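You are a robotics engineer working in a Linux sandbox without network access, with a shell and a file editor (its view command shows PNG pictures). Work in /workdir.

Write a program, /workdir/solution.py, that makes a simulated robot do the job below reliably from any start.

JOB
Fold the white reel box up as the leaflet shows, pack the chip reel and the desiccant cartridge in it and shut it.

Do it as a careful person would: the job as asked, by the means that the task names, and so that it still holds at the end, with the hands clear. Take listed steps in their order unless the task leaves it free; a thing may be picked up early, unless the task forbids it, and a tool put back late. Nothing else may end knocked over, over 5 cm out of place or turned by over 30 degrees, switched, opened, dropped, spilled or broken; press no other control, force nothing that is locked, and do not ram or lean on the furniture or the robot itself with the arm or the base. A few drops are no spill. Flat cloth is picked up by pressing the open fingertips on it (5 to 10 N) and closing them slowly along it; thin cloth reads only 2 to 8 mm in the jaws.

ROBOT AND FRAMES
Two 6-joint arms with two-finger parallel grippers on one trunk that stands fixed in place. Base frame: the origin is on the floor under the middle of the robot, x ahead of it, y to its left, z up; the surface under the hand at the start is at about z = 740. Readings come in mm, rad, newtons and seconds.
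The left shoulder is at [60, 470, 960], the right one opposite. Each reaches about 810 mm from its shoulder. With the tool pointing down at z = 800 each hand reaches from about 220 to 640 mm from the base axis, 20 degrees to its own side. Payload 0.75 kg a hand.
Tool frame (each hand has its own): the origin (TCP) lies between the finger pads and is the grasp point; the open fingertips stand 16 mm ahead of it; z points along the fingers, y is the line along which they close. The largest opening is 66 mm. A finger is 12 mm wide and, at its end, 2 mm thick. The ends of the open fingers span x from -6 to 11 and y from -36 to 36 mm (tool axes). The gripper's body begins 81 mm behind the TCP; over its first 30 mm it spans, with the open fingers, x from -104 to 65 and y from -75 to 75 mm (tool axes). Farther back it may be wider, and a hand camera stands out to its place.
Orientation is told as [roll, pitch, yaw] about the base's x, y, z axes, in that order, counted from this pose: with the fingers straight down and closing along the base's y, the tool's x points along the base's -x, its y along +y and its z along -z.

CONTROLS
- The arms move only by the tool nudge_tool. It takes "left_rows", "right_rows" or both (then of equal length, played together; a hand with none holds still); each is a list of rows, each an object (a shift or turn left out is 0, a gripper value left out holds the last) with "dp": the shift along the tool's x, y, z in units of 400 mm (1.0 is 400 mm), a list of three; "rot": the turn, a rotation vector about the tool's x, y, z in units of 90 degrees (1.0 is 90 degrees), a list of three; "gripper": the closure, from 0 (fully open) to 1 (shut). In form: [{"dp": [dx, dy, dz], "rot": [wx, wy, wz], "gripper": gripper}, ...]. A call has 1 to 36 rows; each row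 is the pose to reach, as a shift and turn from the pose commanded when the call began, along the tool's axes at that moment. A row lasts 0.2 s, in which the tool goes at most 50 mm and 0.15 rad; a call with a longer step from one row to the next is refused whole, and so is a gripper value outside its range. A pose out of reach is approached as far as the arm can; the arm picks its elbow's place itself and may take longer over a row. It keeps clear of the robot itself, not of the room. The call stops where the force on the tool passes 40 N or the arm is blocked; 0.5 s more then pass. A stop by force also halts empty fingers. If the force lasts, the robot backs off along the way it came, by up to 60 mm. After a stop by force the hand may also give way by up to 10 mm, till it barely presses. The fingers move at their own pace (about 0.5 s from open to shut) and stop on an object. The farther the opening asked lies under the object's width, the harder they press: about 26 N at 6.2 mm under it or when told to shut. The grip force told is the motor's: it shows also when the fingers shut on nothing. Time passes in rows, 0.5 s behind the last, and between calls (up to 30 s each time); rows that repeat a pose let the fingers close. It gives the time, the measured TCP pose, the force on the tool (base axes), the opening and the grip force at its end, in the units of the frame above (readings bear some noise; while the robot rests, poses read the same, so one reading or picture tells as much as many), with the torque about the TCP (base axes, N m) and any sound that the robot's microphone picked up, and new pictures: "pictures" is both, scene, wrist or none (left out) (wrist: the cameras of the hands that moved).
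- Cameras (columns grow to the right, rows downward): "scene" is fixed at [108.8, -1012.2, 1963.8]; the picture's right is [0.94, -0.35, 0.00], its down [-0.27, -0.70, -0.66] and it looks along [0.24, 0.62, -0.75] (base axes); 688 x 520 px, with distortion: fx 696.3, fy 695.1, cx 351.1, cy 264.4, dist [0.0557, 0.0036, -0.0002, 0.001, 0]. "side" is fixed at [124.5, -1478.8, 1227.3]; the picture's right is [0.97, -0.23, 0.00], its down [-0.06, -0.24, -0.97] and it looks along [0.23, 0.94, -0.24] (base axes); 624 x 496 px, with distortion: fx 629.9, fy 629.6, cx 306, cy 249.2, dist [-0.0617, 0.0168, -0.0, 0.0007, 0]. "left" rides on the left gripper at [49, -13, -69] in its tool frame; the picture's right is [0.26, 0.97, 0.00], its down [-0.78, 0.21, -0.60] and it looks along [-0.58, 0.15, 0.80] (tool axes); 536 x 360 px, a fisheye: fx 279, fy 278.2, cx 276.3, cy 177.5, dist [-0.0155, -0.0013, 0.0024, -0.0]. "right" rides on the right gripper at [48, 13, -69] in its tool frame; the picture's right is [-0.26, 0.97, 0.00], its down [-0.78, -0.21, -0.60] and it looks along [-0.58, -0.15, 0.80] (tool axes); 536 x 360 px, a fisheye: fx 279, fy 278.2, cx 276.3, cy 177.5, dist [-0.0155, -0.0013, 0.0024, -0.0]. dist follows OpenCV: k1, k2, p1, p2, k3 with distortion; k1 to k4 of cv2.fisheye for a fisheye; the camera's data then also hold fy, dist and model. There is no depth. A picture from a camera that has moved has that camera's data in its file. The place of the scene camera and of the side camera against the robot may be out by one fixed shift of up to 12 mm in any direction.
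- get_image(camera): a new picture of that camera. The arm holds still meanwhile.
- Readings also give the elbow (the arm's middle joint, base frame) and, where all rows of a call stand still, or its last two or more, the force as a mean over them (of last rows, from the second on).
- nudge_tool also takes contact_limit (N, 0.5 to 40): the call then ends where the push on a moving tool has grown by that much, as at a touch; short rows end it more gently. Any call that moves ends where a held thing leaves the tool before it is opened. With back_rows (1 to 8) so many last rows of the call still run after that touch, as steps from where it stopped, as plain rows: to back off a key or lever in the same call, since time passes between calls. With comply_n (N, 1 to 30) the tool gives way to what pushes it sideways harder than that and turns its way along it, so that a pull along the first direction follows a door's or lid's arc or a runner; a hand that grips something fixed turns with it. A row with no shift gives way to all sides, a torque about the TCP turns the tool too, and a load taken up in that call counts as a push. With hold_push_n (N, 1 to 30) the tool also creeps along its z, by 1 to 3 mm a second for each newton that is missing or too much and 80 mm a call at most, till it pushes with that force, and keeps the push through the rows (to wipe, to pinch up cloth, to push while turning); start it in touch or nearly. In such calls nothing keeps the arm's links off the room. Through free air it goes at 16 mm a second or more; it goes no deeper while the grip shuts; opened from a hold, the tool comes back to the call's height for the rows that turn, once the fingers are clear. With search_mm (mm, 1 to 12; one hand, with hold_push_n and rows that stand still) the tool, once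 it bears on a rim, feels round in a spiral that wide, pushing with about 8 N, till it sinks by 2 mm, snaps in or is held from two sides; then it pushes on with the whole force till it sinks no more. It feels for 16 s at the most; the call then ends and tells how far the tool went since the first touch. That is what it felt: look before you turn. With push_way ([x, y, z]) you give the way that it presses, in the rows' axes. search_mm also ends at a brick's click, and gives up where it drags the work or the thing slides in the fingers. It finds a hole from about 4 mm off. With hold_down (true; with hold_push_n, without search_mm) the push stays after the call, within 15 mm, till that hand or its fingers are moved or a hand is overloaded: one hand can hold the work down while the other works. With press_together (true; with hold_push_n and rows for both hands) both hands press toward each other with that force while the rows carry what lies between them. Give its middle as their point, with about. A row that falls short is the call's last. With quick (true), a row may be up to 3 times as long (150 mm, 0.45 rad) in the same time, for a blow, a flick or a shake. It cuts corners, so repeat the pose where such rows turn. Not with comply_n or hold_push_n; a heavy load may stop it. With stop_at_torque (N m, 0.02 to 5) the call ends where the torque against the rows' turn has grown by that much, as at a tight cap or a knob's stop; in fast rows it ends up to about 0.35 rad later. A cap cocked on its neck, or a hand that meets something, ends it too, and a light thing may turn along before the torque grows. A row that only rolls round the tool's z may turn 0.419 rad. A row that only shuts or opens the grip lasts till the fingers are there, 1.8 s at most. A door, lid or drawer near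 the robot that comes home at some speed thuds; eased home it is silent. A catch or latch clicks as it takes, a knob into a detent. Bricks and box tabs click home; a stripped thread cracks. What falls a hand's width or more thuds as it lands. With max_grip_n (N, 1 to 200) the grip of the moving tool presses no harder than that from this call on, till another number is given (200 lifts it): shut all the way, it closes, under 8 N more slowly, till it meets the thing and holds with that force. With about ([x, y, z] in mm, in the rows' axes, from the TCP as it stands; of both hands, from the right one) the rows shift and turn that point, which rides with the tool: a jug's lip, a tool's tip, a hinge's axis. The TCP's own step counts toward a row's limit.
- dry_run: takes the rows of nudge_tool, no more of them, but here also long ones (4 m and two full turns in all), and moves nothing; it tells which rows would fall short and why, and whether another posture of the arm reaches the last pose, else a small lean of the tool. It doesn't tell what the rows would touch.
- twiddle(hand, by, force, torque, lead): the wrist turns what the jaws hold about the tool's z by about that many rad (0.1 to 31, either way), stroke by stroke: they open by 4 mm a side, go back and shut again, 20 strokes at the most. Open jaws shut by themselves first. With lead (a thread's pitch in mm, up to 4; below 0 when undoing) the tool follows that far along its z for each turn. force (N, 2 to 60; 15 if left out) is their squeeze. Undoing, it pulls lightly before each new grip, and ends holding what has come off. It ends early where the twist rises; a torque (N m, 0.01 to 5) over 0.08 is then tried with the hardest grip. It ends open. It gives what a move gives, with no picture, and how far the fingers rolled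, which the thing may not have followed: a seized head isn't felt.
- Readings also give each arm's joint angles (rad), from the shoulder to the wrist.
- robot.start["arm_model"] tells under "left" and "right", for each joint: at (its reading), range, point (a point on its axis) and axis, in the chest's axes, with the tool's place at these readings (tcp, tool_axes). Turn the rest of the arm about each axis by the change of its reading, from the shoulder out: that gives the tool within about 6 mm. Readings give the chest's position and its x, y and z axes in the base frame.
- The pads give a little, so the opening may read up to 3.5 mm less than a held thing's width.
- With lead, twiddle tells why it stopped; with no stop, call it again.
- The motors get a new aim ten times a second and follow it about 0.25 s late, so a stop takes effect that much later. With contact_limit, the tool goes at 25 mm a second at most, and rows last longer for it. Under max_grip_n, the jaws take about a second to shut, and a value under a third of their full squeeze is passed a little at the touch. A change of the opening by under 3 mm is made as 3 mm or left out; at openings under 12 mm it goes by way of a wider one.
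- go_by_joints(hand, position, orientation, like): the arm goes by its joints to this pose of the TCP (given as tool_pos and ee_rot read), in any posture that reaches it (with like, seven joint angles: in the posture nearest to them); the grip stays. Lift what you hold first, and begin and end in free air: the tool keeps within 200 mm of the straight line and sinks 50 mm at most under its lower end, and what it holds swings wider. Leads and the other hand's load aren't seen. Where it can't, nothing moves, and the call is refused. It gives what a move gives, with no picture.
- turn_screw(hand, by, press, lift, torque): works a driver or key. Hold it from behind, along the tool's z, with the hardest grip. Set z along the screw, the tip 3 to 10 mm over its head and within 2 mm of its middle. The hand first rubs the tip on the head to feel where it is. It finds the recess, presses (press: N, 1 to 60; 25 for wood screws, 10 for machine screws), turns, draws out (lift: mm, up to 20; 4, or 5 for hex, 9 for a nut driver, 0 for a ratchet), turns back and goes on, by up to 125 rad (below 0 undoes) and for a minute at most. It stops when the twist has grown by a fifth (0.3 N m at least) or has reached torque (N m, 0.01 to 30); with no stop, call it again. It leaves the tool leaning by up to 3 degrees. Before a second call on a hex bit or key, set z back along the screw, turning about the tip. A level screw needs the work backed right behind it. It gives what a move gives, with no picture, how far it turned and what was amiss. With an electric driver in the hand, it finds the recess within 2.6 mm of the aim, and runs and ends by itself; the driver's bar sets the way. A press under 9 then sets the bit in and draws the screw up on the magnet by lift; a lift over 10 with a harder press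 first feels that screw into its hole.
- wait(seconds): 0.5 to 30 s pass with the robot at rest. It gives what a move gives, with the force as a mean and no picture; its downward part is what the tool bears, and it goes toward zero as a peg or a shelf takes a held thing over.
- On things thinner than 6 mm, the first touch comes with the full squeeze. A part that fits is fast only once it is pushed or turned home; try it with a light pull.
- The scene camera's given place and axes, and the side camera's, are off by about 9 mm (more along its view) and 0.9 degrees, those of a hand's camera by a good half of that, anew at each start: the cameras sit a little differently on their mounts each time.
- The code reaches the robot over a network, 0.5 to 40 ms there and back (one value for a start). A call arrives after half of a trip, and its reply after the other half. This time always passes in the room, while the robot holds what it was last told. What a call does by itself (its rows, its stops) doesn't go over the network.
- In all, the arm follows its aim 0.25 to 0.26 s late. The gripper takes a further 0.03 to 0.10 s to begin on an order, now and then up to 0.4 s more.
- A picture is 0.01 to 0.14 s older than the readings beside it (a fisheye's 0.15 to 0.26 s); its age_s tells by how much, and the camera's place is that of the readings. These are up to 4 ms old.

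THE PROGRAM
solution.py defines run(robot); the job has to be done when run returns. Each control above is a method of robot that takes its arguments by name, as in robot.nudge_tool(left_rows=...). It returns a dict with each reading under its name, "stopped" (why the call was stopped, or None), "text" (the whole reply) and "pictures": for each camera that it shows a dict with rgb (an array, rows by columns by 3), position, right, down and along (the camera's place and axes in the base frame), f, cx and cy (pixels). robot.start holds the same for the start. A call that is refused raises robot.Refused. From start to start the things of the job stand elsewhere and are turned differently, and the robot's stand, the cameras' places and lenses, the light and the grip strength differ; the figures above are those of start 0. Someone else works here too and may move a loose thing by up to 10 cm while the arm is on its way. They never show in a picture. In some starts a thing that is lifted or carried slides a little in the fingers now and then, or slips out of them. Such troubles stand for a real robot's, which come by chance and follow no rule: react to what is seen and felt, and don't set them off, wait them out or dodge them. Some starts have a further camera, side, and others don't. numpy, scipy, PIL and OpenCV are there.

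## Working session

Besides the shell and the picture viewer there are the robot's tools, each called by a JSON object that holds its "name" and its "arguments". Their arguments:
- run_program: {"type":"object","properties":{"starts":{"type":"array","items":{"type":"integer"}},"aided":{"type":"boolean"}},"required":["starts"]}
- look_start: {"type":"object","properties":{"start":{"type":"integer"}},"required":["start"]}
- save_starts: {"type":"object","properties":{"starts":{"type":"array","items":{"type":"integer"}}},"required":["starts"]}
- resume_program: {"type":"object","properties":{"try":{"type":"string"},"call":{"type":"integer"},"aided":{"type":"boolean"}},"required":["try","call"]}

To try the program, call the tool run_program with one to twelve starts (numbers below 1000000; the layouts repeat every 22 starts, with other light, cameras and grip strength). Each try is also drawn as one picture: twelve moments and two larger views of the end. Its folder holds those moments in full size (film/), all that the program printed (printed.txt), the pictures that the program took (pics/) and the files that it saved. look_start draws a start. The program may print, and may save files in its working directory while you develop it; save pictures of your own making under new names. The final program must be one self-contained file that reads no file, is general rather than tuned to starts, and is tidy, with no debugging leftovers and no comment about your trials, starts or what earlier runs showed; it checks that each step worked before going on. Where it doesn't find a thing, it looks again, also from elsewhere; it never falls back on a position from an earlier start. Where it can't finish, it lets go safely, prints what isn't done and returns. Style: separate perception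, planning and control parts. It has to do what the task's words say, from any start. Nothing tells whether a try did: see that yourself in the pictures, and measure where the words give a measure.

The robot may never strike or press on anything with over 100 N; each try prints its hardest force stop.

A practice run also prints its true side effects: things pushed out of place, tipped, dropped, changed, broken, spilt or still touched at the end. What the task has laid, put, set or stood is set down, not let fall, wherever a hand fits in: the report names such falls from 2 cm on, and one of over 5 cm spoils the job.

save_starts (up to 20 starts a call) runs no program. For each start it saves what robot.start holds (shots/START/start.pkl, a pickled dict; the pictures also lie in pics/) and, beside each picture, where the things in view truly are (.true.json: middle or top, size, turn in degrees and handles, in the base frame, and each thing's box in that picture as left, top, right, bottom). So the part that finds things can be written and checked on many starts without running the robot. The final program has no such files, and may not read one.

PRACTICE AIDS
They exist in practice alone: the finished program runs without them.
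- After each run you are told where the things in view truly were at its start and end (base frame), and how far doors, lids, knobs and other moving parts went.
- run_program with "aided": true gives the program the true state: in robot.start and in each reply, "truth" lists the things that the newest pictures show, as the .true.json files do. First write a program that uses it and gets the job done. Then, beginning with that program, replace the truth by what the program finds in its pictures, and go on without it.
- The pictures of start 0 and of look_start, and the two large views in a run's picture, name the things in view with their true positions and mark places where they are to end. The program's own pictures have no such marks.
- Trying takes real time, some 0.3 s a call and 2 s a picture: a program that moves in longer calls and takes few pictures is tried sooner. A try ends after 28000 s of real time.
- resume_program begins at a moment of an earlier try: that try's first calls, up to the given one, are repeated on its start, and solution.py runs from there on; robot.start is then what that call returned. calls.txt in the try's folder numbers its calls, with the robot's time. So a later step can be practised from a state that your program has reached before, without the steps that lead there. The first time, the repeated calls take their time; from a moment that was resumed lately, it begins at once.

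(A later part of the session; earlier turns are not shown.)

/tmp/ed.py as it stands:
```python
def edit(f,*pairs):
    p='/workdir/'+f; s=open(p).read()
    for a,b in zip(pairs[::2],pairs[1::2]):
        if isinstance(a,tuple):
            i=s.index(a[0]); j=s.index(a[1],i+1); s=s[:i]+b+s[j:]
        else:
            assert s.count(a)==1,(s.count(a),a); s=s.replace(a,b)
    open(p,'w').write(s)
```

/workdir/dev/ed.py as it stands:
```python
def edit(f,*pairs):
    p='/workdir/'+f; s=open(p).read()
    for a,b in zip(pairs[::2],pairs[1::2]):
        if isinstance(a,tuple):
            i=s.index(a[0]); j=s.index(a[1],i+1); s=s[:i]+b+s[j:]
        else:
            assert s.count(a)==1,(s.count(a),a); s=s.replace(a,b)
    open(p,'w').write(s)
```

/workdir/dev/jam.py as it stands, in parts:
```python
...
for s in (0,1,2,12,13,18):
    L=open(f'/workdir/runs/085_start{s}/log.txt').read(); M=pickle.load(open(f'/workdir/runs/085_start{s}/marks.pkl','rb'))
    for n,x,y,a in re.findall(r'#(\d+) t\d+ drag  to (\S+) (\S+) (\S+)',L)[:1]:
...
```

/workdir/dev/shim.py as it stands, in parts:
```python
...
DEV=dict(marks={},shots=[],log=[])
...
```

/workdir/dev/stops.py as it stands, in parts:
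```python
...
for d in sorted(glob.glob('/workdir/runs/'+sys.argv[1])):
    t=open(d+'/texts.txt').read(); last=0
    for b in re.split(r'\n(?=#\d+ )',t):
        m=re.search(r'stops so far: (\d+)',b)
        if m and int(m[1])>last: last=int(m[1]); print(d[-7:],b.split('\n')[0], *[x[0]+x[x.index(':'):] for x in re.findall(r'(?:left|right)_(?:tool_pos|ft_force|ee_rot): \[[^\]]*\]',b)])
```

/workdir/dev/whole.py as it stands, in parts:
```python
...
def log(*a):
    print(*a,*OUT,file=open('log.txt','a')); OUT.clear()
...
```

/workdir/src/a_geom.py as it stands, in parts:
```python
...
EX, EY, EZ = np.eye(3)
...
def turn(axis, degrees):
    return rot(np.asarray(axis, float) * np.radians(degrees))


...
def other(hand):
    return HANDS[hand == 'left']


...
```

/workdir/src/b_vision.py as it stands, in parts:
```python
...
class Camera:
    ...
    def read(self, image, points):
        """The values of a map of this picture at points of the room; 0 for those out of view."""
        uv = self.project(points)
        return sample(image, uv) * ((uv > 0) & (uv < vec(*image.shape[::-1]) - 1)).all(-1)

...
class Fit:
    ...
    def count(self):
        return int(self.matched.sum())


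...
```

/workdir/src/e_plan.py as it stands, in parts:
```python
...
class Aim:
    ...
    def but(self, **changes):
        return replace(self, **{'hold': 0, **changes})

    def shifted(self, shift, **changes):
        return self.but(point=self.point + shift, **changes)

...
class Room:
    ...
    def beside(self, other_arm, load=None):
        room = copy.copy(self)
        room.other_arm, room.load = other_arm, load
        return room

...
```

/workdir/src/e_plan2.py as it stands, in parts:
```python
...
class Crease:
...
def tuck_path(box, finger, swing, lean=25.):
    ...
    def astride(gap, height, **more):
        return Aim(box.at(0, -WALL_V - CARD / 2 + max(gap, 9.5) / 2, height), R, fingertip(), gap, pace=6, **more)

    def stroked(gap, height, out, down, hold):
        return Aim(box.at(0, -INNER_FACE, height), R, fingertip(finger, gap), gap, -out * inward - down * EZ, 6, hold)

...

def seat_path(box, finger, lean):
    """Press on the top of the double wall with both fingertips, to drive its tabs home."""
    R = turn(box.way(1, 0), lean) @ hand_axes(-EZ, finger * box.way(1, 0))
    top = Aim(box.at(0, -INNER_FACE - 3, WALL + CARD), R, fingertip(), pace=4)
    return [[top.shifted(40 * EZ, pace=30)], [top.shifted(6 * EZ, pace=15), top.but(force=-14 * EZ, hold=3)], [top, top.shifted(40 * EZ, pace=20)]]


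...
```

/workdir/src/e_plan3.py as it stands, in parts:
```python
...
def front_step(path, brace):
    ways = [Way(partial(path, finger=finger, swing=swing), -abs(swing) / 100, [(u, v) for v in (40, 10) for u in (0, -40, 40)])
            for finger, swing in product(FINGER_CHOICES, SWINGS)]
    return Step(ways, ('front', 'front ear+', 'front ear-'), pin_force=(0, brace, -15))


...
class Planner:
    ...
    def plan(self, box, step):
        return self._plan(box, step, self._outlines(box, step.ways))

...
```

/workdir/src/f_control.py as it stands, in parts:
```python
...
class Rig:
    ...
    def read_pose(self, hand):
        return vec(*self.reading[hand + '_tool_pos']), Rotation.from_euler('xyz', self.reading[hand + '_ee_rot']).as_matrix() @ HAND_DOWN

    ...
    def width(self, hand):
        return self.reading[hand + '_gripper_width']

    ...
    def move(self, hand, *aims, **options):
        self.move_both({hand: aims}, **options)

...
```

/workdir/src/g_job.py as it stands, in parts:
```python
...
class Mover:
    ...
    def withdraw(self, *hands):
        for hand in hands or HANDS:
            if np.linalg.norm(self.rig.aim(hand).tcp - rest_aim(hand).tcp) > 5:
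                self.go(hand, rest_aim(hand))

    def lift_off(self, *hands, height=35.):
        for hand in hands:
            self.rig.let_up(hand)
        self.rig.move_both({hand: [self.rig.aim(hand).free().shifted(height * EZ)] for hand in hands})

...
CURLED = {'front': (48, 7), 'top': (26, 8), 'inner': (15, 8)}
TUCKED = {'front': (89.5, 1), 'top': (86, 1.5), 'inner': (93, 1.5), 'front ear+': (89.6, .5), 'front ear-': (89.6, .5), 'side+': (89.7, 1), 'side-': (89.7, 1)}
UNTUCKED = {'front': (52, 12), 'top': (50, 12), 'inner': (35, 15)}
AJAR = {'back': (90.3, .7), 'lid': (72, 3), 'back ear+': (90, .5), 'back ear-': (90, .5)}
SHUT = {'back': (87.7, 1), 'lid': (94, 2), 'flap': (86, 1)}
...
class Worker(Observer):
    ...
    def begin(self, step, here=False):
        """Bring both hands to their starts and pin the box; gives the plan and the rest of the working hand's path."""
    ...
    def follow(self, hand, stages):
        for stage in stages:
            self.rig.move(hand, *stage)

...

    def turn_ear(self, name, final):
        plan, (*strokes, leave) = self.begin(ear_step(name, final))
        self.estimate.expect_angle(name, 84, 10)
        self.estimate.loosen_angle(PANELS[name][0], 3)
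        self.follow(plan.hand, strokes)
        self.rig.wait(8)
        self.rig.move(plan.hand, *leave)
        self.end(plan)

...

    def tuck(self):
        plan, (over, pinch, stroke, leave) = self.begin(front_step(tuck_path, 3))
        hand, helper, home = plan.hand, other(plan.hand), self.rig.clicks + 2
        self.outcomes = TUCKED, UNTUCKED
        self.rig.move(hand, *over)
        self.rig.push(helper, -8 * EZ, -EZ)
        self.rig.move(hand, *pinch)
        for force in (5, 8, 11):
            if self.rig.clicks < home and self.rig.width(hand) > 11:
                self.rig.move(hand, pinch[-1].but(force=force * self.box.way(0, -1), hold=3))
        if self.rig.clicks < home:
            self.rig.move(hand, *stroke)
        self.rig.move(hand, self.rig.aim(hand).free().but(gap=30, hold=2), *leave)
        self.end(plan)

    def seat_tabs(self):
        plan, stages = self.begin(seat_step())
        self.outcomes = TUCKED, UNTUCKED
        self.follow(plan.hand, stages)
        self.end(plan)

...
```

```bash
cd /workdir && cat > dev/lg.py <<'EOF'
# usage: lg.py RUN_startN [from to] : compact log
import sys,re,glob,numpy as np
for d in sorted(glob.glob('/workdir/runs/'+sys.argv[1])):
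    print('=====',d.split('/')[-1]); t=open(d+'/log.txt').read(); lo,hi=(int(sys.argv[2]),int(sys.argv[3])) if len(sys.argv)>3 else (0,9999)
    if len(sys.argv)<5: t=re.sub(r' ?[lrs]\d+:(0\.[6789]\d|1\.00)','',t)
    E=np.array([[float(v) for v in m] for m in re.findall(r'E\((\S+?),(\S+?),(\S+?)\)',t)] or [[0,0,0]]); g=np.median(E,0)
    t=re.sub(r' ?E\((\S+?),(\S+?),(\S+?)\)',lambda m:(lambda d:' E(%.0f,%.0f,%.0f)'%tuple(d) if (abs(d)>[2.5,2.5,1]).any() else '')(np.array([float(v) for v in m.groups()])-g),t); t=re.sub(r'\[\d+ -?\d+ y-?\d+ \]','',t); t=re.sub(r' s\d+:0\.\d\d','',t)
    t=re.sub(r'\n +=>',' =>',t); t=re.sub(r'\n +\n','\n',t); t=re.sub(r' t\d+ ',' ',t); t=re.sub(r'~[012]/','/',t)
    t=re.sub(r'<STOP stopped in row (\d+) \((.)\w+ hand\): (?:the )?(\w+)[^>]*>',r'<STOP \2\1 \3>',t); t=re.sub(r'!!stopped in row.*?at (\d+) N.*?measured one',r'!!\1N',t)
    t=t.replace('back ear','bE').replace('front ear','fE').replace('turn_ear','ear').replace(' <held thing>','').replace('<click>','<c>'); t=re.sub(r'(\d)\.\d\b',r'\1',t)
    t=re.sub(r'front=(\S+) top=(\S+) inner=',r'\1 \2 ',t); last={}
    def off(m):
        k,v=m[1],(int(m[2]),int(m[3])); o=last.get(k); last[k]=v
        return '' if o and abs(o[1]-v[1])<4 or k in('top','inner') or v[0]<-5 else m[0]
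    t=re.sub(r' OFF (\S+) (-?\d+)/(-?\d+)',off,t); t=re.sub(r'  +',' ',t)
    for l in t.splitlines():
        m=re.match(r'#(\d+)',l)
        if l.startswith('END'): print(l[:17])
        elif (lo<=int(m[1])<=hi if m else len(sys.argv)>4): print(re.sub(r'(\S+)( .*=> )\1=',r'\1\2',l))
EOF
python3 dev/lg.py 091_start4 0 160; python3 dev/lg.py 091_start18 0 130; python3 dev/lg.py 091_start21 0 620; python3 dev/lg.py "091_start[56]" 0 560
```

```text
===== 091_start4
#56 take cartridge fit(-0,-0,-1 q0.78)
#61 lay left cartridge
#65 drag to 410 115 9 <STOP r5 force> !!44N
#65 roll side+ !!44N => 0/0 E(-1,-4,-0) r18:X l19:X
#106 drag to 410 140 9 <STOP r5 force> !!46N
#106 roll side+ !!46N => 1/0 r27:X l28:X
#146 drag to 410 140 9 <STOP r5 force> !!51N
#146 roll side+ !!51N => 1/0 r36:X l37:X
END #348 cpu63 si
===== 091_start18
#58 take cartridge fit(-0,-1,-0 q0.80)
#63 lay left cartridge
#67 drag to 428 -60 9 <STOP r9 force> !!40N
#67 roll side+ !!40N => -0/0? E(-8,-1,-0)
#81 drag to 428 -60 9 <STOP l6 force> !!40N
#81 roll side+ !!40N => -0/0? E(-5,-1,-0)
#95 drag to 428 -60 9 <STOP l6 force> !!40N
#95 roll side+ !!40N => -0/0? E(-3,1,0)
#109 drag to 428 -60 9 <STOP l9 force> !!40N
#109 roll side+ !!40N => -0/0?
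#123 drag to 428 -60 9 <STOP l7 force> !!40N
#123 roll side+ !!40N => -0/0? => r23:X l24:X
END #241 cpu34 si
===== 091_start21
#57 drag to 428 40 9 => 
#69 drag to 428 40 9 => 
#81 drag to 428 40 9 => 
#93 drag to 428 40 9
#57 roll side+ {-0.04 r a-40f-1s0} => 8/8?
#126 fold side+ 149 18 {0.82 l a85f-1s-24l8} => 94/93?
#149 tilt side- {0.64 l a70f1s0} => 9/7?
#167 fold side- 149 18 {0.23 r a-85f-1s0l14} => 88/89?
#189 ear bE+ 146 {1.00 l h0l0f-1} => 81/81
#215 ear bE+ 150 {1.00 l h0l0f-1} => 89/88 => l39:X
#235 ear bE- 146 l41:X l42:X {0.83 l h180l10f-1} => 86/85
#268 ear fE+ 146 {0.59 r h45l20f1} => 87/88?
#291 ear fE- 146 {0.82 r h90l10f1} => 85/84
#314 tilt front {0.30 l a85f1s15} => 11/9 -2/0 -1/0 OFF bE- 87/80 => {1.00 l a0f1s0}
#332 carry to 464 15 2
#332 curl {0.50 r f1s12} => 36/47 34~5/30 18~6/1 OFF front 36/48
#363 fold side+ 97 {0.59 l a85f-1s-24l8} => {1.00 l a0f1s0}
#376 carry to 392 15 -12 => r63:X
#376 tuck r65:X r66:X {0.56 r f1s12} => 49/51 49~6/54 47~11/63
#422 tuck {0.56 r f1s12} <STOP r23 force> !!46N => 41/42 54~7/54 61~6/58
#446 tuck {0.55 r f1s12} <STOP r23 force> !!46N => 28/21 55~5/56 48~5/52 OFF front 28/22 => {1.00 l a60f1s0}
#470 carry to 410 -60 -12
#470 curl {0.50 r f1s0} => 53~3/21 32~6/48 21~6/45 => {0.94 l a0f1s0}
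#501 carry to 392 15 -12
#501 tuck r86:X {0.60 r f1s12} => 91/13 86/78 93/93 E(0,5,0) OFF front 91/13 => r88:X
#532 seat_tabs r90:X {1.00 r f1l0} => 90/13 86/78 93/93 r91:X l92:X => r100:X l101:X r102:X
#576 seat_tabs r110:X {1.00 r f1l0} => 90/13 86/78 93/93 r111:X l112:X => r120:X l121:X r122:X
END #987 cpu110 s
===== 091_start5
#56 take cartridge fit(-0,-1,-1 q0.70)
#61 lay left cartridge => 
#65 drag to 442 -37 -3
#65 roll side+ {0.73 r a85f-1s-12} => 6/7? => 
#99 drag to 410 -10 -12
#99 fold side+ 149 18 {0.83 r a-85f1s24l8} => 92/92?
#134 tilt side- {0.77 r a-70f-1s15} => 10/8?
#152 fold side- 149 18 {0.45 l a85f1s0l14} => 90/87?
#174 ear bE+ 146 {0.75 l h315l20f-1} => 88/87?
#197 ear bE- 146 {1.00 l h0l0f-1} => 84/83
#226 ear fE+ 146 {0.87 r h0l0f1} => 86/86
#249 ear fE- 146 {0.84 r h135l10f1} => 86/86
#272 tilt front {0.47 l a85f-1s30} => 11/9 -1/0 -1/0 OFF bE- 85/76 => {1.00 l a0f1s0}
#290 carry to 428 -35 -12
#290 curl {0.55 r f-1s0} => 50/47 19~5/29 9~5/1
#321 fold side+ 97 {0.63 r a-85f1s24l14}
#334 fold side- 97 {0.70 l a85f-1s0l14}
#347 tuck {0.57 r f1s12} <STOP r25 force> !!40N => 49/49 34~9/41 10~8/1
#371 fold side- 97 {0.93 l a-40f-1s0l14}
#384 tuck {0.74 r f1s12} => 49/51 53~7/53 60~7/62
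#411 fold side- 97 {0.81 l a40f1s0l14}
#424 tuck {0.74 r f1s12} <STOP r24 force> !!46N => 44/44 50~5/54 62~5/57
#448 fold side- 97 {0.84 l a40f1s0l14}
#461 tuck r76:0.55 {0.74 r f1s12} <STOP r22 force> !!41N => 85/40 48~5/54 49~6/52 OFF front 85/40
#485 fold side- 97 {0.34 l a85f1s0l14} => r81:X
#498 tuck r83:X r84:X {0.74 r f1s12} <STOP r22 force> !!40N => 30/30 53~6/55 64~6/55
#532 curl {0.58 r f1s0 E(-1,-3,-0)} => 69/30 24~6/43 10~5/44 OFF front 69/30 l90:X
END #554 cpu51 si
===== 091_start6
#58 drag to 428 -35 -12 => 
#70 drag to 428 -35 -12
#58 roll side+ {0.24 l a0f1s0} => 8/8?
#103 fold side+ 149 18 {0.83 r a-85f1s24l8} => 93/94?
#126 tilt side- {0.86 r a-70f-1s15} => 8/7?
#144 fold side- 149 18 {0.42 l a85f1s0l14} => 97/83? E(-4,2,-0) => {1.00 l a0f1s0 E(-3,1,-0)}
#165 carry to 410 -10 -12
#165 ear bE+ 146 {0.68 l h315l20f-1} => 86/86?
#197 ear bE- 146 {1.00 l h0l0f-1} => 84/83
#223 ear fE+ 146 {0.93 r h0l0f1} => 84/83
#255 ear fE- 146 {0.86 r h0l0f1} => 86/86
#278 tilt front {0.42 l a85f1s15} => 11/9 -1/0 -1/-0 => {1.00 l a0f1s0}
#296 carry to 428 -10 -12
#296 curl {0.26 r f-1s0} => 49/48 20~6/27 12~5/5
#327 fold side+ 97 {0.70 r a-85f1s12l14}
#340 fold side- 97 {0.83 l a0f-1s0l14}
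#353 tuck {0.74 r f1s12} => 48/51 55~8/51 58~8/61 OFF fE+ 82/88
#379 fold side- 97 {0.49 l a0f-1s0l8}
#392 tuck {0.74 r f1s12 E(3,1,0)} <STOP r23 force> !!41N => 87/42 49~7/53 42~7/58 E(1,4,0) OFF front 87/43
#416 fold side- 97 {0.35 r a40f1s-12l14} => r70:X
#429 tuck r72:X r73:X {0.74 r f1s12} <STOP r22 force> !!43N => 38/39 51~8/55 54~8/48
#463 fold side- 97 {0.46 r a40f1s-12l14}
#476 tuck {0.74 r f1s12} <STOP r22 force> !!44N => 77/39 50~12/55 35~15/40
#500 fold side- 97 {0.46 r a40f1s-12l14} => r84:X
#513 tuck r86:X r87:X {0.74 r f1s12} <STOP r22 force> !!44N => 46/45 51~6/58 40~5/32
#547 fold side- 97 {0.62 l a-85f1s0l14}
#560 tuck r93:X {0.74 r f1s12} <STOP r22 force> !!41N => 89/46 86/58 93/21 E(-10,-31,0) OFF front 89/46
END #913 cpu97 si
```

```bash
cd /workdir && cat > dev/t1.py <<'EOF'
SLOW=('tuck_path',)
def trial(robot,job):
    DEV['job']=job; job.tuck()
EOF
dev/mk "free whole slow t1" 091_start0 343; cat dev/pk; cat dev/shim.py | head -70
```

```text
call 343
#!/bin/bash
cat $(ls -d /workdir/runs/* | tail -1)/peek.txt | sed 's/\. / /g; s/\.\]/]/g; s/  */ /g; s/\[ /[/g' | head -${1:-30}
import pickle, base64, traceback
np.set_printoptions(suppress=True, precision=1, linewidth=200)
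class Count:
    def __init__(s,robot,n=0): s._r=robot; s.n=n; s.start=robot.start; s.Refused=robot.Refused; s.T={}; s.new=set(); s.note(robot.start)
    def note(s,r):
        s.new=set()
        for t in r.get('truth',[]): n=t['name'].replace('white reel box','').strip(); s.T[n]=t; s.new.add(n)
        return r
    def __getattr__(s,k):
        f=getattr(s._r,k)
        def call(**a):
            s.n+=1; r=f(**a); open('texts.txt','a').write('#%d %s %s\n%s\n'%(s.n,k,{x:len(v) if isinstance(v,list) else v for x,v in a.items()},r.get('text','')[:1500])); return s.note(r)
        return call
TN={'side+':'right side','side-':'left side','back ear+':'right back ear','back ear-':'left back ear','front ear+':'right front ear','front ear-':'left front ear','front':'front wall','top':'wall top','inner':'inner wall','back':'back wall','lid':'lid','wing+':'right lid wing','wing-':'left lid wing','flap':'lid flap'}
DEV=dict(marks={},shots=[],log=[])
def true_box():
    r=DEV['robot']; b=r.T['']; c=vec(*b['centre']); y=np.radians(b['yaw'])
    if 'lid' in r.new and 'back wall' in r.T:
        d=vec(*r.T['back wall' if abs(r.T['back wall']['now'])>2 else 'lid']['pivot'])-c; y2=np.arctan2(d[1],d[0])-np.pi/2
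        if abs(wrap(y2-y))<0.012: y=y+wrap(y2-y)/2
    return Box(c[0],c[1],y,{k:r.T[v]['now'] for k,v in TN.items() if v in r.T})
def say(*names):
    r=DEV['robot']; b=r.T.get('')
    if b is None: return ''
    return '[%d %d y%d%s '%(*b['centre'][:2],b['yaw'],' TILT%s z%d'%(b['tilt'],b['centre'][2]) if b['tilt'] else '')+' '.join('%s=%s%s'%(n,r.T[TN[n]]['now'] if TN[n] in r.T else '','' if TN[n] in r.new else '?') for n in names)+']'
def mark(name,job):
    r=job.rig.robot; job.rig.robot=None; reading=job.rig.reading; job.rig.reading={k:v for k,v in reading.items() if k not in('pictures','text','truth')}
    for m,_ in job.rig.mounts.values(): m.rgb=None
    DEV['marks'][name]=dict(n=r.n,T=dict(r.T),job=freeze(job),step=DEV.get('step',0)); job.rig.robot=r; job.rig.reading=reading
    pickle.dump(DEV['marks'],open('marks.pkl','wb'))
def freeze(o):
    if type(o).__name__ in globals() and hasattr(o,'__dict__') and type(o) is globals()[type(o).__name__]: return ('@obj',type(o).__name__,id(o),freeze(o.__dict__))
    if isinstance(o,dict): return {k:freeze(v) for k,v in o.items()}
    if isinstance(o,(list,tuple)): return type(o)(freeze(v) for v in o)
    return o.copy() if isinstance(o,np.ndarray) else o
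def thaw(o,memo):
    if isinstance(o,tuple) and len(o)==4 and isinstance(o[0],str) and o[0]=='@obj':
        if o[2] not in memo: memo[o[2]]=object.__new__(globals()[o[1]]); memo[o[2]].__dict__.update(thaw(o[3],memo))
        return memo[o[2]]
    if isinstance(o,dict): return {k:thaw(v,memo) for k,v in o.items()}
    if isinstance(o,(list,tuple)): return type(o)(thaw(v,memo) for v in o)
    return o
_play0=Rig._play
def _play(s,commands,options):
    _play0(s,commands,options)
    for h in commands:
        a=s.arms[h]; DEV['log'].append(dict(h=h,cmd=a.command.copy(),q=a.q.copy(),rub=a.rub.copy(),meas=s.joints(h),force=a.aim.force,z=a.aim.point[2],F=s.reading[h+'_ft_force'],M=s.reading[h+'_moment'],n=s.robot.n))
Rig._play=_play
_shot0=Rig.shot
def _shot(s,source):
    sh=_shot0(s,source); r=s.robot; cam=dict(sh.camera.__dict__); cam['rgb']=cv2.imencode('.png',cam['rgb'])[1]
    tb=true_box() if '' in r.T else None
    DEV['shots'].append(dict(n=r.n,source=source,cam=cam,q=sh.q,x=s.estimate.x.copy(),P=s.estimate.P.copy(),T={k:v for k,v in r.T.items()},new=set(r.new),true=tb and (tb.origin,tb.yaw,tb.angles))); return sh
Rig.shot=_shot
def run(robot):
    st=pickle.loads(base64.b64decode(STATE)) if 'STATE' in globals() else None
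    r=DEV['robot']=Count(robot,st['n'] if st else 0); job=None
    if st:
        r.T={**st['T'],**r.T}; job=thaw(st['job'],{}); job.rig.robot=r; job.rig.reading=robot.start; DEV['step']=st['step']
    try: trial(r,job)
    except Exception: print(' < '.join('%s:%d'%(f.name,f.lineno) for f in traceback.extract_tb(__import__('sys').exc_info()[2])[:0:-1] if f.name[0]!='_'),traceback.format_exc().splitlines()[-1][:200])
    pickle.dump((DEV['shots'],DEV['log']),open('rec.pkl','wb'))
```

{"name": "resume_program", "arguments": {"try": "091_start0", "call": 343, "aided": true}}

```text
start 0: the program ran to its end; ended at 898 s after 60 calls; force stops 0; side effects: none; picture: runs/092_start0/film.png
truly, at the start (base frame, mm): white reel box middle [437.0, -51.0, 741.0], turned 13.0 degrees; chip reel middle [527.0, -387.0, 835.0], turned 13.0 degrees; white reel box inside top [436.0, -50.0, 743.0], turned 13.0 degrees; desiccant cartridge middle [558.0, 379.0, 748.0], turned 62.0 degrees; white reel box back wall middle [406.0, 82.0, 741.0], turned to -0.0 degrees (shut 90.0, open 0.0); white reel box left back ear middle [277.0, 52.0, 741.0], turned to 0.0 degrees (shut 90.0, open 0.0); white reel box lid middle [376.0, 211.0, 741.0], turned to 0.0 degrees (shut 90.0, open 0.0); white reel box left lid wing middle [256.0, 187.0, 741.0], turned to 0.0 degrees (shut 90.0, open 0.0); white reel box right back ear middle [535.0, 112.0, 741.0], turned to 0.0 degrees (shut 90.0, open 0.0); white reel box right lid wing middle [494.0, 242.0, 741.0], turned to 0.0 degrees (shut 90.0, open 0.0); white reel box left side middle [308.0, -81.0, 741.0], turned to 0.0 degrees (shut 90.0, open 0.0); white reel box lid flap middle [347.0, 335.0, 741.0], turned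 to 0.0 degrees (shut 90.0, open 0.0); white reel box right side middle [566.0, -22.0, 741.0], turned to 0.0 degrees (shut 90.0, open 0.0); white reel box front wall middle [468.0, -185.0, 741.0], turned to -0.0 degrees (shut 90.0, open 0.0); white reel box left front ear middle [339.0, -215.0, 741.0], turned to 0.0 degrees (shut 90.0, open 0.0)
truly, at the end (base frame, mm): white reel box middle [402.0, -30.0, 742.0], turned -6.0 degrees; chip reel middle [527.0, -387.0, 835.0], turned 13.0 degrees; white reel box inside top [402.0, -29.0, 743.0], turned -6.0 degrees; desiccant cartridge middle [580.0, 540.0, 748.0], turned 0.0 degrees; white reel box lid flap middle [444.0, 364.0, 742.0], turned to 0.0 degrees (shut 90.0, open 0.0); reel holder middle [526.0, -388.0, 761.0], turned -77.0 degrees; white reel box lid middle [431.0, 237.0, 741.0], turned to 0.0 degrees (shut 90.0, open 0.0); white reel box left lid wing middle [309.0, 254.0, 742.0], turned to 1.3 degrees (shut 90.0, open 0.0); white reel box wall top middle [390.0, -138.0, 793.0], turned to 82.1 degrees (shut 90.0, open 0.0); white reel box front wall middle [390.0, -142.0, 767.0], turned to 89.5 degrees (shut 90.0, open 0.0); white reel box inner wall middle [391.0, -135.0, 768.0], turned to 97.0 degrees (shut 90.0, open 0.0); white reel box right lid wing middle [553.0, 228.0, 742.0], turned to 1.2 degrees (shut 90.0, open 0.0); white reel box left front ear middle [314.0, -130.0, 767.0], turned to 89.6 degrees (shut 90.0, open 0.0); white reel box left back ear middle [335.0, 96.0, 767.0], turned to 67.7 degrees (shut 90.0, open 0.0); white reel box back wall middle [417.0, 106.0, 741.0], turned to -0.0 degrees (shut 90.0, open 0.0); white reel box right back ear middle [491.0, 70.0, 767.0], turned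 to 88.3 degrees (shut 90.0, open 0.0)
truly, parts that move: white reel box back wall turns from 90 (shut) to 0 (open) degrees: -0 at the start, -3.5 to 11.6 on the way, -0 at the end; white reel box left back ear turns from 90 (shut) to 0 (open) degrees: 0 at the start, -43.7 to 141.7 on the way, 67.7 at the end; white reel box lid turns from 90 (shut) to 0 (open) degrees: 0 at the start, -2.1 to 4.2 on the way, 0 at the end; white reel box left lid wing turns from 90 (shut) to 0 (open) degrees: 0 at the start, -0.1 to 3.3 on the way, 1.3 at the end; white reel box right back ear turns from 90 (shut) to 0 (open) degrees: 0 at the start, -27.9 to 149.8 on the way, 88.3 at the end; white reel box right lid wing turns from 90 (shut) to 0 (open) degrees: 0 at the start, 0 to 3 on the way, 1.2 at the end; white reel box left side turns from 90 (shut) to 0 (open) degrees: 0 at the start, 0 to 150.4 on the way, 90 at the end; white reel box lid flap turns from 90 (shut) to 0 (open) degrees: 0 at the start, 0 to 0 on the way, 0 at the end
<lambda>:2628 < tuck:2334 < <lambda>:2628 < trial:2713 <run_path>.Done
```

```bash
cd /workdir && dev/pk
```

```text
0 47 30 1 at [-185 71] lag [-0 2 0] w40 F [1 0 3] [-4 0 18] c0
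1 55 30 1 at [-148 71] lag [-2 0 -0] w40 F [-5 -4 3] [-5 -0 18] c0
2 78 33 1 at [-118 75] lag [-1 -1 0] w40 F [-7 -5 3] [-4 -0 18] c0
3 90 57 6 at [-99 64] lag [-1 1 3] w40 F [-9 -9 7] [-4 0 18] c0
4 90 91 8 at [-97 53] lag [-1 2 5] w41 F [-4 -2 12] [-4 0 19] c0
5 90 99 14 at [-98 50] lag [-1 5 -0] w42 F [-4 -1 20] [-3 -0 18] c0
6 90 99 24 at [-90 44] lag [-2 1 1] w30 F [-4 -2 13] [0 -4 19] c0
7 90 98 31 at [-85 36] lag [-1 0 2] w34 F [-4 -3 11] [3 -4 20] c0
8 90 98 46 at [-87 30] lag [-1 1 0] w28 F [-5 -3 8] [2 -4 21] c0
9 90 98 50 at [-89 27] lag [-2 0 -0] w26 F [-6 -5 7] [3 -4 20] c0
10 90 97 44 at [-97 24] lag [-0 1 -0] w34 F [-5 -5 4] [2 -4 21] c0
11 90 98 52 at [-97 10] lag [-3 1 -3] w34 F [-4 -6 7] [2 -3 21] c0
12 89 96 64 at [-102 9] lag [-3 -1 -2] w25 F [12 10 -6] [2 -4 22] c0
0 89 95 65 at [-102 9] lag [-3 -0 -2] w25 F [12 9 -6] [-2 4 14] c0
1 89 72 102 at [-107 10] lag [-2 -1 -3] w14 F [9 7 -4] [-1 3 14] c0
0 90 72 109 at [-112 10] lag [-1 3 -3] w8 F [-0 4 -4] [-1 1 13] c0
0 90 79 101 at [-112 11] lag [-0 9 -1] w10 F [5 8 -6] [-1 0 11] c0
1 90 81 100 at [-112 11] lag [-1 9 -1] w16 F [9 12 -5] [-1 -0 11] c2
2 90 81 99 at [-113 5] lag [-0 9 3] w16 F [-4 2 8] [-2 -1 11] c2
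3 90 81 99 at [-113 5] lag [-0 9 1] w16 F [1 6 14] [-0 1 12] c2
4 90 81 98 at [-105 7] lag [-2 7 2] w31 F [-11 -12 3] [-1 2 14] c2
0 90 81 98 at [-105 7] lag [-2 7 2] w31 F [-10 -12 3] [-1 2 14] c2
1 90 82 97 at [-98 91] lag [-0 -0 -1] w30 F [1 1 -5] [-2 1 12] c2
end 90 82 97 at [-349 319] lag [0 1 1] w66 F [7 0 3] [8 -1 2] c2
```

```bash
cd /workdir && grep -A6 "^#352 " runs/091_start0/texts.txt | cut -c1-900; cat > dev/tx.py <<'EOF'
# usage: tx.py RUN_startN from to [hand]: the readings of calls, in the box's frame
import sys,re,pickle,numpy as np
d='/workdir/runs/'+sys.argv[1]; lo,hi=int(sys.argv[2]),int(sys.argv[3]); h=sys.argv[4] if len(sys.argv)>4 else 'right'
for b in re.split(r'\n(?=#\d+ )','\n'+open(d+'/texts.txt').read())[1:]:
    n=int(re.match(r'#(\d+)',b)[1])
    if lo<=n<=hi and 'nudge' in b.split('\n')[0]:
        g=lambda k:(re.search(k+r':? ?(\[[^\]]*\]|[-\d.]+)',b) or [0,''])[1]
        print(n,b.split('\n')[0].split(' ',2)[2].replace('_rows','').replace("'",''),'w',g(h+'_gripper_width'),'p',g(h+'_tool_pos'),'F',g(h+'_ft_force'),'click'*b.count('click'),(re.search(r'stopped in row \d+|held thing',b) or [''])[0])
EOF
python3 dev/tx.py 091_start0 343 370; python3 dev/tx.py 091_start6 353 379;  python3 dev/tx.py 091_start7 349 378
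```

```text
#352 nudge_tool {'right_rows': 2}
clock: 857.1
left_tool_pos: [415.6, 25.4, 759.9]
left_ee_rot: [-0.028, 0.452, 1.337]
left_ft_force: [-2.0, -0.9, 18.7]
left_moment: [-0.21, 0.36, 0.12]
left_gripper_width: 65.9
343 {right: 26} w 65.9 p [390.6, -376.4, 1076.1] F [6.5, 0.8, 2.0]  
344 {left: 22} w 65.9 p [390.1, -376.5, 1075.9] F [7.1, 0.3, 1.5]  
345 {right: 12} w 65.9 p [400.8, -227.0, 857.9] F [1.6, -0.1, 3.8]  
348 {left: 4} w 65.9 p [400.3, -226.2, 857.5] F [0.2, 0.0, 2.7]  
349 {left: 3} w 65.9 p [400.3, -226.2, 857.5] F [0.6, 0.4, 3.9]  
352 {right: 2} w 40.2 p [396.9, -229.8, 857.3] F [7.6, 2.9, -2.7]  
353 {right: 36} w 34.3 p [406.9, -120.5, 766.5] F [-5.9, -7.9, 5.9]  
354 {right: 4} w 25.4 p [406.8, -124.6, 765.3] F [12.0, 10.1, -5.2]  
355 {left: 2} w 25.4 p [406.7, -124.8, 765.3] F [12.2, 10.6, -6.3]  
356 {right: 7} w 12.5 p [406.0, -131.0, 765.8] F [9.2, 8.1, -3.3]  
357 {right: 5} w 8.2 p [405.0, -133.8, 765.4] F [7.7, 10.3, -4.3]  
358 {right: 19} w 30.8 p [404.9, -126.3, 763.8] F [-11.8, -11.5, 4.0]  
359 {right: 8} w 30.0 p [405.8, -120.9, 846.3] F [1.0, 1.5, -4.6]  
360 {left: 2} w 30.0 p [405.9, -120.8, 846.5] F [1.2, 0.8, -5.0]  
361 {right: 18} w 65.9 p [388.9, -373.4, 1075.1] F [7.1, 0.4, 3.1]  
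362 {left: 22} w 65.9 p [388.9, -373.3, 1074.6] F [8.5, 0.2, 2.9]  
363 {right: 19} w 65.9 p [383.9, -185.3, 996.2] F [-4.1, -3.9, -0.8]  
366 {right: 19} w 65.9 p [387.8, -374.4, 1074.5] F [8.9, 1.2, 1.6]  
367 {left: 26} w 65.9 p [387.5, -375.1, 1074.9] F [6.4, 1.8, 0.9]  
370 {left: 26} w 65.9 p [387.5, -375.1, 1074.9] F [6.9, 1.0, 1.2]  
353 {right: 18} w 66.0 p [387.7, -374.9, 1071.3] F [8.6, 1.2, 2.5]  
354 {left: 23} w 66.0 p [386.8, -374.5, 1071.3] F [8.8, 0.6, 1.9]  
355 {right: 13} w 66.0 p [387.3, -213.4, 852.3] F [2.2, -0.1, 3.4]  
358 {left: 4} w 66.0 p [387.1, -213.6, 851.1] F [0.7, 0.1, 3.1]  
359 {left: 3} w 66.0 p [387.1, -213.6, 851.1] F [1.5, -0.4, 3.1]  
362 {right: 2} w 39.9 p [386.2, -214.1, 850.4] F [8.1, 3.2, -2.6]  
363 {right: 36} w 34.6 p [414.8, -107.7, 764.5] F [-7.4, -8.9, 8.9]  
364 {right: 4} w 23.1 p [413.6, -113.2, 762.9] F [14.2, 11.2, -6.2]  
365 {left: 2} w 23.1 p [413.6, -113.2, 762.9] F [13.4, 11.1, -6.2]  
366 {right: 7} w 8.2 p [412.6, -119.9, 763.6] F [10.9, 9.3, -3.0]  
367 {right: 20} w 31.4 p [412.0, -115.5, 760.8] F [-13.3, -14.3, 4.7]  
368 {right: 8} w 30.4 p [413.6, -109.0, 844.5] F [0.5, 1.4, -5.6]  
369 {left: 2} w 30.4 p [413.6, -109.0, 844.9] F [2.2, 1.9, -5.6]  
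370 {right: 14} w 66.0 p [385.9, -374.7, 1073.6] F [8.6, 1.4, 3.5]  
371 {left: 23} w 66.0 p [385.7, -374.6, 1073.4] F [8.7, -0.5, 4.1]  
372 {right: 19} w 66.0 p [386.6, -167.8, 997.0] F [-5.0, -5.6, -1.4]  
375 {right: 19} w 66.0 p [387.0, -375.1, 1069.9] F [7.9, 1.7, 2.0]  
376 {left: 25} w 66.0 p [385.7, -375.3, 1069.9] F [5.0, 1.0, 0.5]  
379 {left: 25} w 66.0 p [385.7, -375.3, 1070.0] F [5.3, 1.3, 0.0]  
349 {right: 18} w 65.9 p [387.5, -378.5, 1068.2] F [8.9, 1.9, 2.2]  
350 {left: 23} w 65.9 p [387.4, -378.6, 1067.9] F [9.8, 1.0, 3.2]  
351 {right: 14} w 65.9 p [364.2, -205.7, 849.8] F [1.6, -0.1, 3.5]  
354 {left: 4} w 65.9 p [364.4, -205.6, 849.3] F [2.8, -0.1, 3.6]  
355 {left: 3} w 65.9 p [364.4, -205.6, 849.3] F [1.1, 0.8, 3.3]  
358 {right: 2} w 40.0 p [363.4, -208.0, 847.2] F [9.0, 4.9, -3.2]  
359 {right: 36} w 34.8 p [405.8, -103.6, 759.3] F [-7.0, -7.9, 6.8]  
360 {right: 4} w 22.9 p [403.9, -109.0, 759.3] F [-1.0, -0.2, 0.4]  stopped in row 4
363 {right: 1} w 20.7 p [404.0, -109.4, 759.2] F [2.3, 2.0, -7.8]  
364 {left: 2} w 20.7 p [404.0, -109.5, 759.2] F [2.8, 2.2, -7.1]  
365 {right: 7} w 8.1 p [402.4, -115.4, 759.8] F [9.5, 9.5, 0.2]  
366 {right: 20} w 31.1 p [402.9, -110.1, 757.9] F [-10.9, -12.7, 4.4]  
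367 {right: 8} w 30.3 p [404.5, -106.0, 841.5] F [0.9, 0.6, -5.5] clickclick 
368 {left: 2} w 30.3 p [404.4, -106.0, 841.5] F [-0.2, 0.1, -5.1]  
369 {right: 15} w 65.9 p [387.5, -379.3, 1068.2] F [8.0, 0.8, 3.3]  
370 {left: 23} w 65.9 p [387.3, -379.2, 1068.5] F [8.2, 0.5, 3.0]  
371 {right: 19} w 65.9 p [372.5, -159.9, 996.9] F [-5.8, -7.1, -1.4]  
374 {right: 19} w 65.9 p [387.2, -379.2, 1068.9] F [7.6, 1.4, 2.0]  
375 {left: 25} w 65.9 p [385.6, -379.1, 1068.2] F [9.3, 0.5, 3.0]  
378 {left: 25} w 65.9 p [385.6, -379.1, 1068.2] F [8.7, 1.0, 3.5]  
```

```bash
cd /workdir && cat > /tmp/e.py <<'EOF'
exec(open('/workdir/dev/ed.py').read())
edit('src/e_plan2.py',
('    def stroked(gap, height','def seat_path'),'''    def rocked(degrees, hold=0):
        return astride(0, 7 - degrees / 20, hold=hold).but(R=turn(across, -degrees) @ R)

    return [[beside.shifted(40 * EZ, pace=30)], [beside, *over, *pinch, astride(34, 24), astride(34, 7, hold=2), astride(22, 7, hold=2)],
            [astride(22, 7), astride(0, 7, hold=4)],
            [rocked(5), rocked(10), rocked(15), rocked(20, 4), rocked(10), astride(30, 9, hold=3)],
            [astride(30, 90).but(pace=20)]]


''')
edit('src/g_job.py',('    def tuck(self)','    def seat_tabs'),'''    def tuck(self):
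        plan, (over, *stages) = self.begin(front_step(tuck_path, 3))
        self.outcomes = TUCKED, UNTUCKED
        self.rig.move(plan.hand, *over)
        self.lift_off(other(plan.hand))
        self.withdraw(other(plan.hand))
        self.follow(plan.hand, stages)
        self.withdraw()

''')
EOF
python3 /tmp/e.py; dev/mk "free whole slow t1" 091_start0 343
```

```text
call 343
```

{"name": "resume_program", "arguments": {"try": "091_start0", "call": 343, "aided": true}}

```text
start 0: the program ran to its end; ended at 895 s after 59 calls; force stops 0; side effects: none; picture: runs/093_start0/film.png
truly, at the start (base frame, mm): white reel box middle [437.0, -51.0, 741.0], turned 13.0 degrees; chip reel middle [527.0, -387.0, 835.0], turned 13.0 degrees; white reel box inside top [436.0, -50.0, 743.0], turned 13.0 degrees; desiccant cartridge middle [558.0, 379.0, 748.0], turned 62.0 degrees; white reel box back wall middle [406.0, 82.0, 741.0], turned to -0.0 degrees (shut 90.0, open 0.0); white reel box left back ear middle [277.0, 52.0, 741.0], turned to 0.0 degrees (shut 90.0, open 0.0); white reel box lid middle [376.0, 211.0, 741.0], turned to 0.0 degrees (shut 90.0, open 0.0); white reel box left lid wing middle [256.0, 187.0, 741.0], turned to 0.0 degrees (shut 90.0, open 0.0); white reel box right back ear middle [535.0, 112.0, 741.0], turned to 0.0 degrees (shut 90.0, open 0.0); white reel box right lid wing middle [494.0, 242.0, 741.0], turned to 0.0 degrees (shut 90.0, open 0.0); white reel box left side middle [308.0, -81.0, 741.0], turned to 0.0 degrees (shut 90.0, open 0.0); white reel box lid flap middle [347.0, 335.0, 741.0], turned to 0.0 degrees (shut 90.0, open 0.0); white reel box right side middle [566.0, -22.0, 741.0],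 turned to 0.0 degrees (shut 90.0, open 0.0); white reel box front wall middle [468.0, -185.0, 741.0], turned to -0.0 degrees (shut 90.0, open 0.0); white reel box left front ear middle [339.0, -215.0, 741.0], turned to 0.0 degrees (shut 90.0, open 0.0)
truly, at the end (base frame, mm): white reel box middle [406.0, -18.0, 742.0], turned -5.0 degrees; chip reel middle [527.0, -387.0, 835.0], turned 13.0 degrees; white reel box inside top [406.0, -17.0, 743.0], turned -5.0 degrees; desiccant cartridge middle [580.0, 540.0, 748.0], turned 0.0 degrees; white reel box lid flap middle [441.0, 377.0, 742.0], turned to 0.0 degrees (shut 90.0, open 0.0); reel holder middle [526.0, -388.0, 761.0], turned -77.0 degrees; white reel box lid middle [430.0, 250.0, 741.0], turned to 0.1 degrees (shut 90.0, open 0.0); white reel box left lid wing middle [308.0, 264.0, 742.0], turned to 1.3 degrees (shut 90.0, open 0.0); white reel box wall top middle [397.0, -127.0, 793.0], turned to 79.9 degrees (shut 90.0, open 0.0); white reel box right lid wing middle [552.0, 243.0, 742.0], turned to 1.2 degrees (shut 90.0, open 0.0); white reel box front wall middle [396.0, -130.0, 767.0], turned to 89.5 degrees (shut 90.0, open 0.0); white reel box inner wall middle [397.0, -123.0, 769.0], turned to 99.2 degrees (shut 90.0, open 0.0); white reel box right front ear middle [474.0, -133.0, 767.0], turned to 89.6 degrees (shut 90.0, open 0.0); white reel box left front ear middle [320.0, -120.0, 767.0], turned to 89.6 degrees (shut 90.0, open 0.0); white reel box left back ear middle [337.0, 107.0, 767.0], turned to 67.7 degrees (shut 90.0, open 0.0); white reel box back wall middle [418.0, 118.0, 742.0], turned to -0.1 degrees (shut 90.0, open 0.0)
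truly, parts that move: white reel box back wall turns from 90 (shut) to 0 (open) degrees: -0 at the start, -0.1 to 1.9 on the way, -0.1 at the end; white reel box left back ear turns from 90 (shut) to 0 (open) degrees: 0 at the start, 0 to 67.7 on the way, 67.7 at the end; white reel box lid turns from 90 (shut) to 0 (open) degrees: 0 at the start, 0 to 0.1 on the way, 0.1 at the end; white reel box left lid wing turns from 90 (shut) to 0 (open) degrees: 0 at the start, 0 to 1.3 on the way, 1.3 at the end; white reel box right back ear turns from 90 (shut) to 0 (open) degrees: 0 at the start, 0 to 88.4 on the way, 88.2 at the end; white reel box right lid wing turns from 90 (shut) to 0 (open) degrees: 0 at the start, 0 to 1.3 on the way, 1.2 at the end; white reel box left side turns from 90 (shut) to 0 (open) degrees: 0 at the start, 0 to 90 on the way, 90 at the end; white reel box lid flap turns from 90 (shut) to 0 (open) degrees: 0 at the start, 0 to 0 on the way, 0 at the end
```

```bash
cd /workdir && dev/pk | tail -n +12
```

```text
11 90 96 52 at [-97 8] lag [-2 1 -1] w35 F [-2 -5 4] [0 -1 19] c0
12 89 92 69 at [-102 6] lag [-2 0 1] w25 F [8 8 -9] [-2 1 23] c0
0 89 91 71 at [-102 7] lag [-0 0 -0] w24 F [8 9 -5] [9 -1 2] c0
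1 90 71 109 at [-108 9] lag [-1 -0 -2] w8 F [7 6 -6] [9 -1 2] c0
0 90 76 104 at [-108 8] lag [-1 -0 -1] w9 F [-7 -7 4] [9 -0 1] c0
1 90 80 101 at [-108 10] lag [-4 -1 -3] w10 F [-8 -10 7] [8 0 2] c2
2 90 80 101 at [-108 12] lag [-6 -1 -5] w13 F [-6 -9 7] [8 -0 2] c2
3 90 80 101 at [-109 12] lag [-8 0 -6] w17 F [-5 -10 8] [8 -1 2] c2
4 90 80 101 at [-104 12] lag [-3 -4 -6] w9 F [8 11 -3] [7 -0 2] c2
5 90 80 99 at [-98 10] lag [-1 -0 -1] w30 F [8 8 -5] [8 -0 2] c2
0 90 80 99 at [-98 91] lag [-1 0 -1] w30 F [2 1 -6] [9 -0 2] c2
```

```bash
cd /workdir && sed -n '/^def rows_between/,/^class Block/p' src/e_plan.py; python3 dev/tx.py 091_start4 65 74;python3 dev/tx.py 091_start4 65 74 left; python3 dev/tx.py 091_start18 81 88 left; python3 dev/tx.py 091_start18 81 88 right; grep -A12 "^#57\|^#69\|^#81\|^#93" runs/091_start21/log.txt | grep -o "\[[0-9]* -*[0-9]* y-*[0-9]*" | head -6; cat dev/jam.py
```

```text
def rows_between(start, aims, turn_pace=.11):
    """One aim for each row on the way through the given aims."""
    rows = []
    for end in aims:
        spin = rotvec(start.R.T @ end.R)
        count = int(np.ceil(max(1, np.linalg.norm(end.point - start.point) / end.pace, np.linalg.norm(spin) / turn_pace,
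                                np.linalg.norm(end.force - start.force) / 4) - 1e-6))
        for share in np.arange(1, count + 1) / count:
            mix = {key: getattr(start, key) * (1 - share) + getattr(end, key) * share for key in ('point', 'tip', 'force')}
            rows.append(Aim(R=start.R @ rot(spin * share), gap=end.gap, **mix))
        rows += rows[-1:] * end.hold
        start = end
    return rows


def attitude(heading, lean, roll=0.):
    """Fingers leaning from straight down toward a heading; at no roll the jaws close level, the camera underneath."""
    return turn(EZ, heading) @ turn(EY, -lean) @ HAND_DOWN @ turn(EZ, roll)


@dataclass
class Block:
65 {left: 12} w 66.1 p [388.7, -373.4, 1071.3] F [2.1, 0.5, -3.8]  
66 {left: 10} w 66.1 p [388.5, -373.3, 1071.4] F [1.0, 1.2, -3.7]  
67 {right: 11} w 0.0 p [240.0, -261.5, 788.1] F [0.5, 0.3, 3.9]  
68 {left: 4, right: 4} w 0.0 p [240.3, -262.4, 753.9] F [-2.3, -4.7, 17.4]  
69 {left: 33, right: 33} w 0.0 p [241.7, -262.2, 754.0] F [3.4, 4.0, 4.7]  stopped in row 5
70 {left: 10} w 0.0 p [241.7, -262.2, 754.0] F [1.8, 0.9, 3.6]  
71 {right: 10} w 24.9 p [259.2, -251.6, 816.0] F [0.3, 0.1, -5.8]  
72 {left: 9} w 24.9 p [259.2, -251.6, 816.1] F [-0.9, 0.2, -6.7]  
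74 {right: 11} w 65.8 p [386.9, -378.1, 1074.2] F [1.0, -0.1, -3.9]  
65 {left: 12} w 65.8 p [387.9, 375.9, 1073.9] F [7.6, -0.7, 3.5]  
66 {left: 10} w 0.0 p [506.2, 269.8, 791.2] F [-8.7, 3.5, 3.0]  
67 {right: 11} w 0.0 p [507.0, 269.7, 791.0] F [-9.0, 2.8, 2.8]  
68 {left: 4, right: 4} w 0.0 p [506.7, 269.9, 756.6] F [-6.2, 2.7, 9.4]  
69 {left: 33, right: 33} w 0.0 p [501.0, 285.3, 759.7] F [-10.1, 2.6, 2.1]  stopped in row 5
70 {left: 10} w 24.9 p [506.0, 290.4, 826.0] F [-0.6, -0.1, -6.2]  
71 {right: 10} w 24.9 p [506.1, 290.8, 826.1] F [0.3, 0.2, -7.2]  
72 {left: 9} w 65.8 p [388.3, 373.5, 1073.4] F [8.0, -2.2, 3.0]  
74 {right: 11} w 65.8 p [385.2, 374.5, 1072.8] F [-1.0, -0.6, -3.5]  
81 {left: 13} w 66.1 p [397.5, 374.4, 1080.0] F [6.5, -1.0, 1.7]  
82 {left: 15} w 0.0 p [380.5, 320.0, 789.6] F [1.0, -0.8, 3.4]  
83 {right: 16} w 0.0 p [380.2, 320.5, 789.0] F [1.8, -0.9, 3.5]  
84 {left: 4, right: 4} w 0.0 p [379.0, 321.2, 754.8] F [0.9, 0.4, 10.7]  
85 {left: 17, right: 17} w 0.0 p [391.9, 320.4, 754.6] F [7.4, -1.1, 3.7]  stopped in row 6
86 {left: 10} w 24.8 p [401.6, 318.8, 821.0] F [0.3, -1.2, -5.8]  
87 {right: 10} w 24.8 p [401.6, 318.9, 821.2] F [0.1, -0.5, -6.0]  
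88 {left: 14} w 66.1 p [392.7, 372.1, 1083.6] F [1.4, -0.5, -4.0]  
81 {left: 13} w 65.8 p [392.4, -374.6, 1079.5] F [2.1, 0.1, 3.9]  
82 {left: 15} w 65.8 p [392.4, -374.6, 1079.5] F [2.9, 0.3, 3.3]  
83 {right: 16} w 0.0 p [316.0, -267.7, 787.6] F [1.8, 1.8, 3.9]  
84 {left: 4, right: 4} w 0.0 p [316.3, -268.0, 754.5] F [-1.3, -0.3, 13.2]  
85 {left: 17, right: 17} w 0.0 p [316.8, -267.6, 754.3] F [3.8, 4.0, 6.0]  stopped in row 6
86 {left: 10} w 0.0 p [316.8, -267.6, 754.3] F [2.6, 3.1, 5.9]  
87 {right: 10} w 24.8 p [327.9, -261.1, 819.3] F [-1.4, -1.0, -6.4]  
88 {left: 14} w 24.8 p [327.9, -261.1, 819.4] F [-0.8, -0.9, -6.7]  
[422 44 y8
[423 42 y9
[423 42 y9
[422 45 y8
[421 39 y9
[419 38 y9
exec(open('/workdir/dev/lib.py').read())
sh=open('/workdir/dev/shim.py').read(); exec(sh[sh.index('def thaw'):sh.index('_play0=')])
for s in (0,1,2,12,13,18):
    L=open(f'/workdir/runs/085_start{s}/log.txt').read(); M=pickle.load(open(f'/workdir/runs/085_start{s}/marks.pkl','rb'))
    for n,x,y,a in re.findall(r'#(\d+) t\d+ drag  to (\S+) (\S+) (\S+)',L)[:1]:
        job=thaw(M[n]['job'],{}); e,paths=job.planner.drag(job.box,vec(float(x),float(y),np.radians(float(a))))
        for h,path in paths.items():
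            o=[]
            for aim in path[::2]:
                q=job.estimate.kinematics(h).joints(aim.tcp,aim.R)[0]; J=Posture(h,q).jacobian(aim.point); C=J.T@(J/STIFFNESS[:,None]); d=unit(aim.force*vec(1,1,0))
                o.append('%.2f/%.2f'%(C[2,2],C[2]@d))
            print(s,h,'%.2f'%e,path[0].point[:2].round(),(path[-1].point-path[0].point)[:2].round(),path[0].R[:,2].round(1),*o)
```

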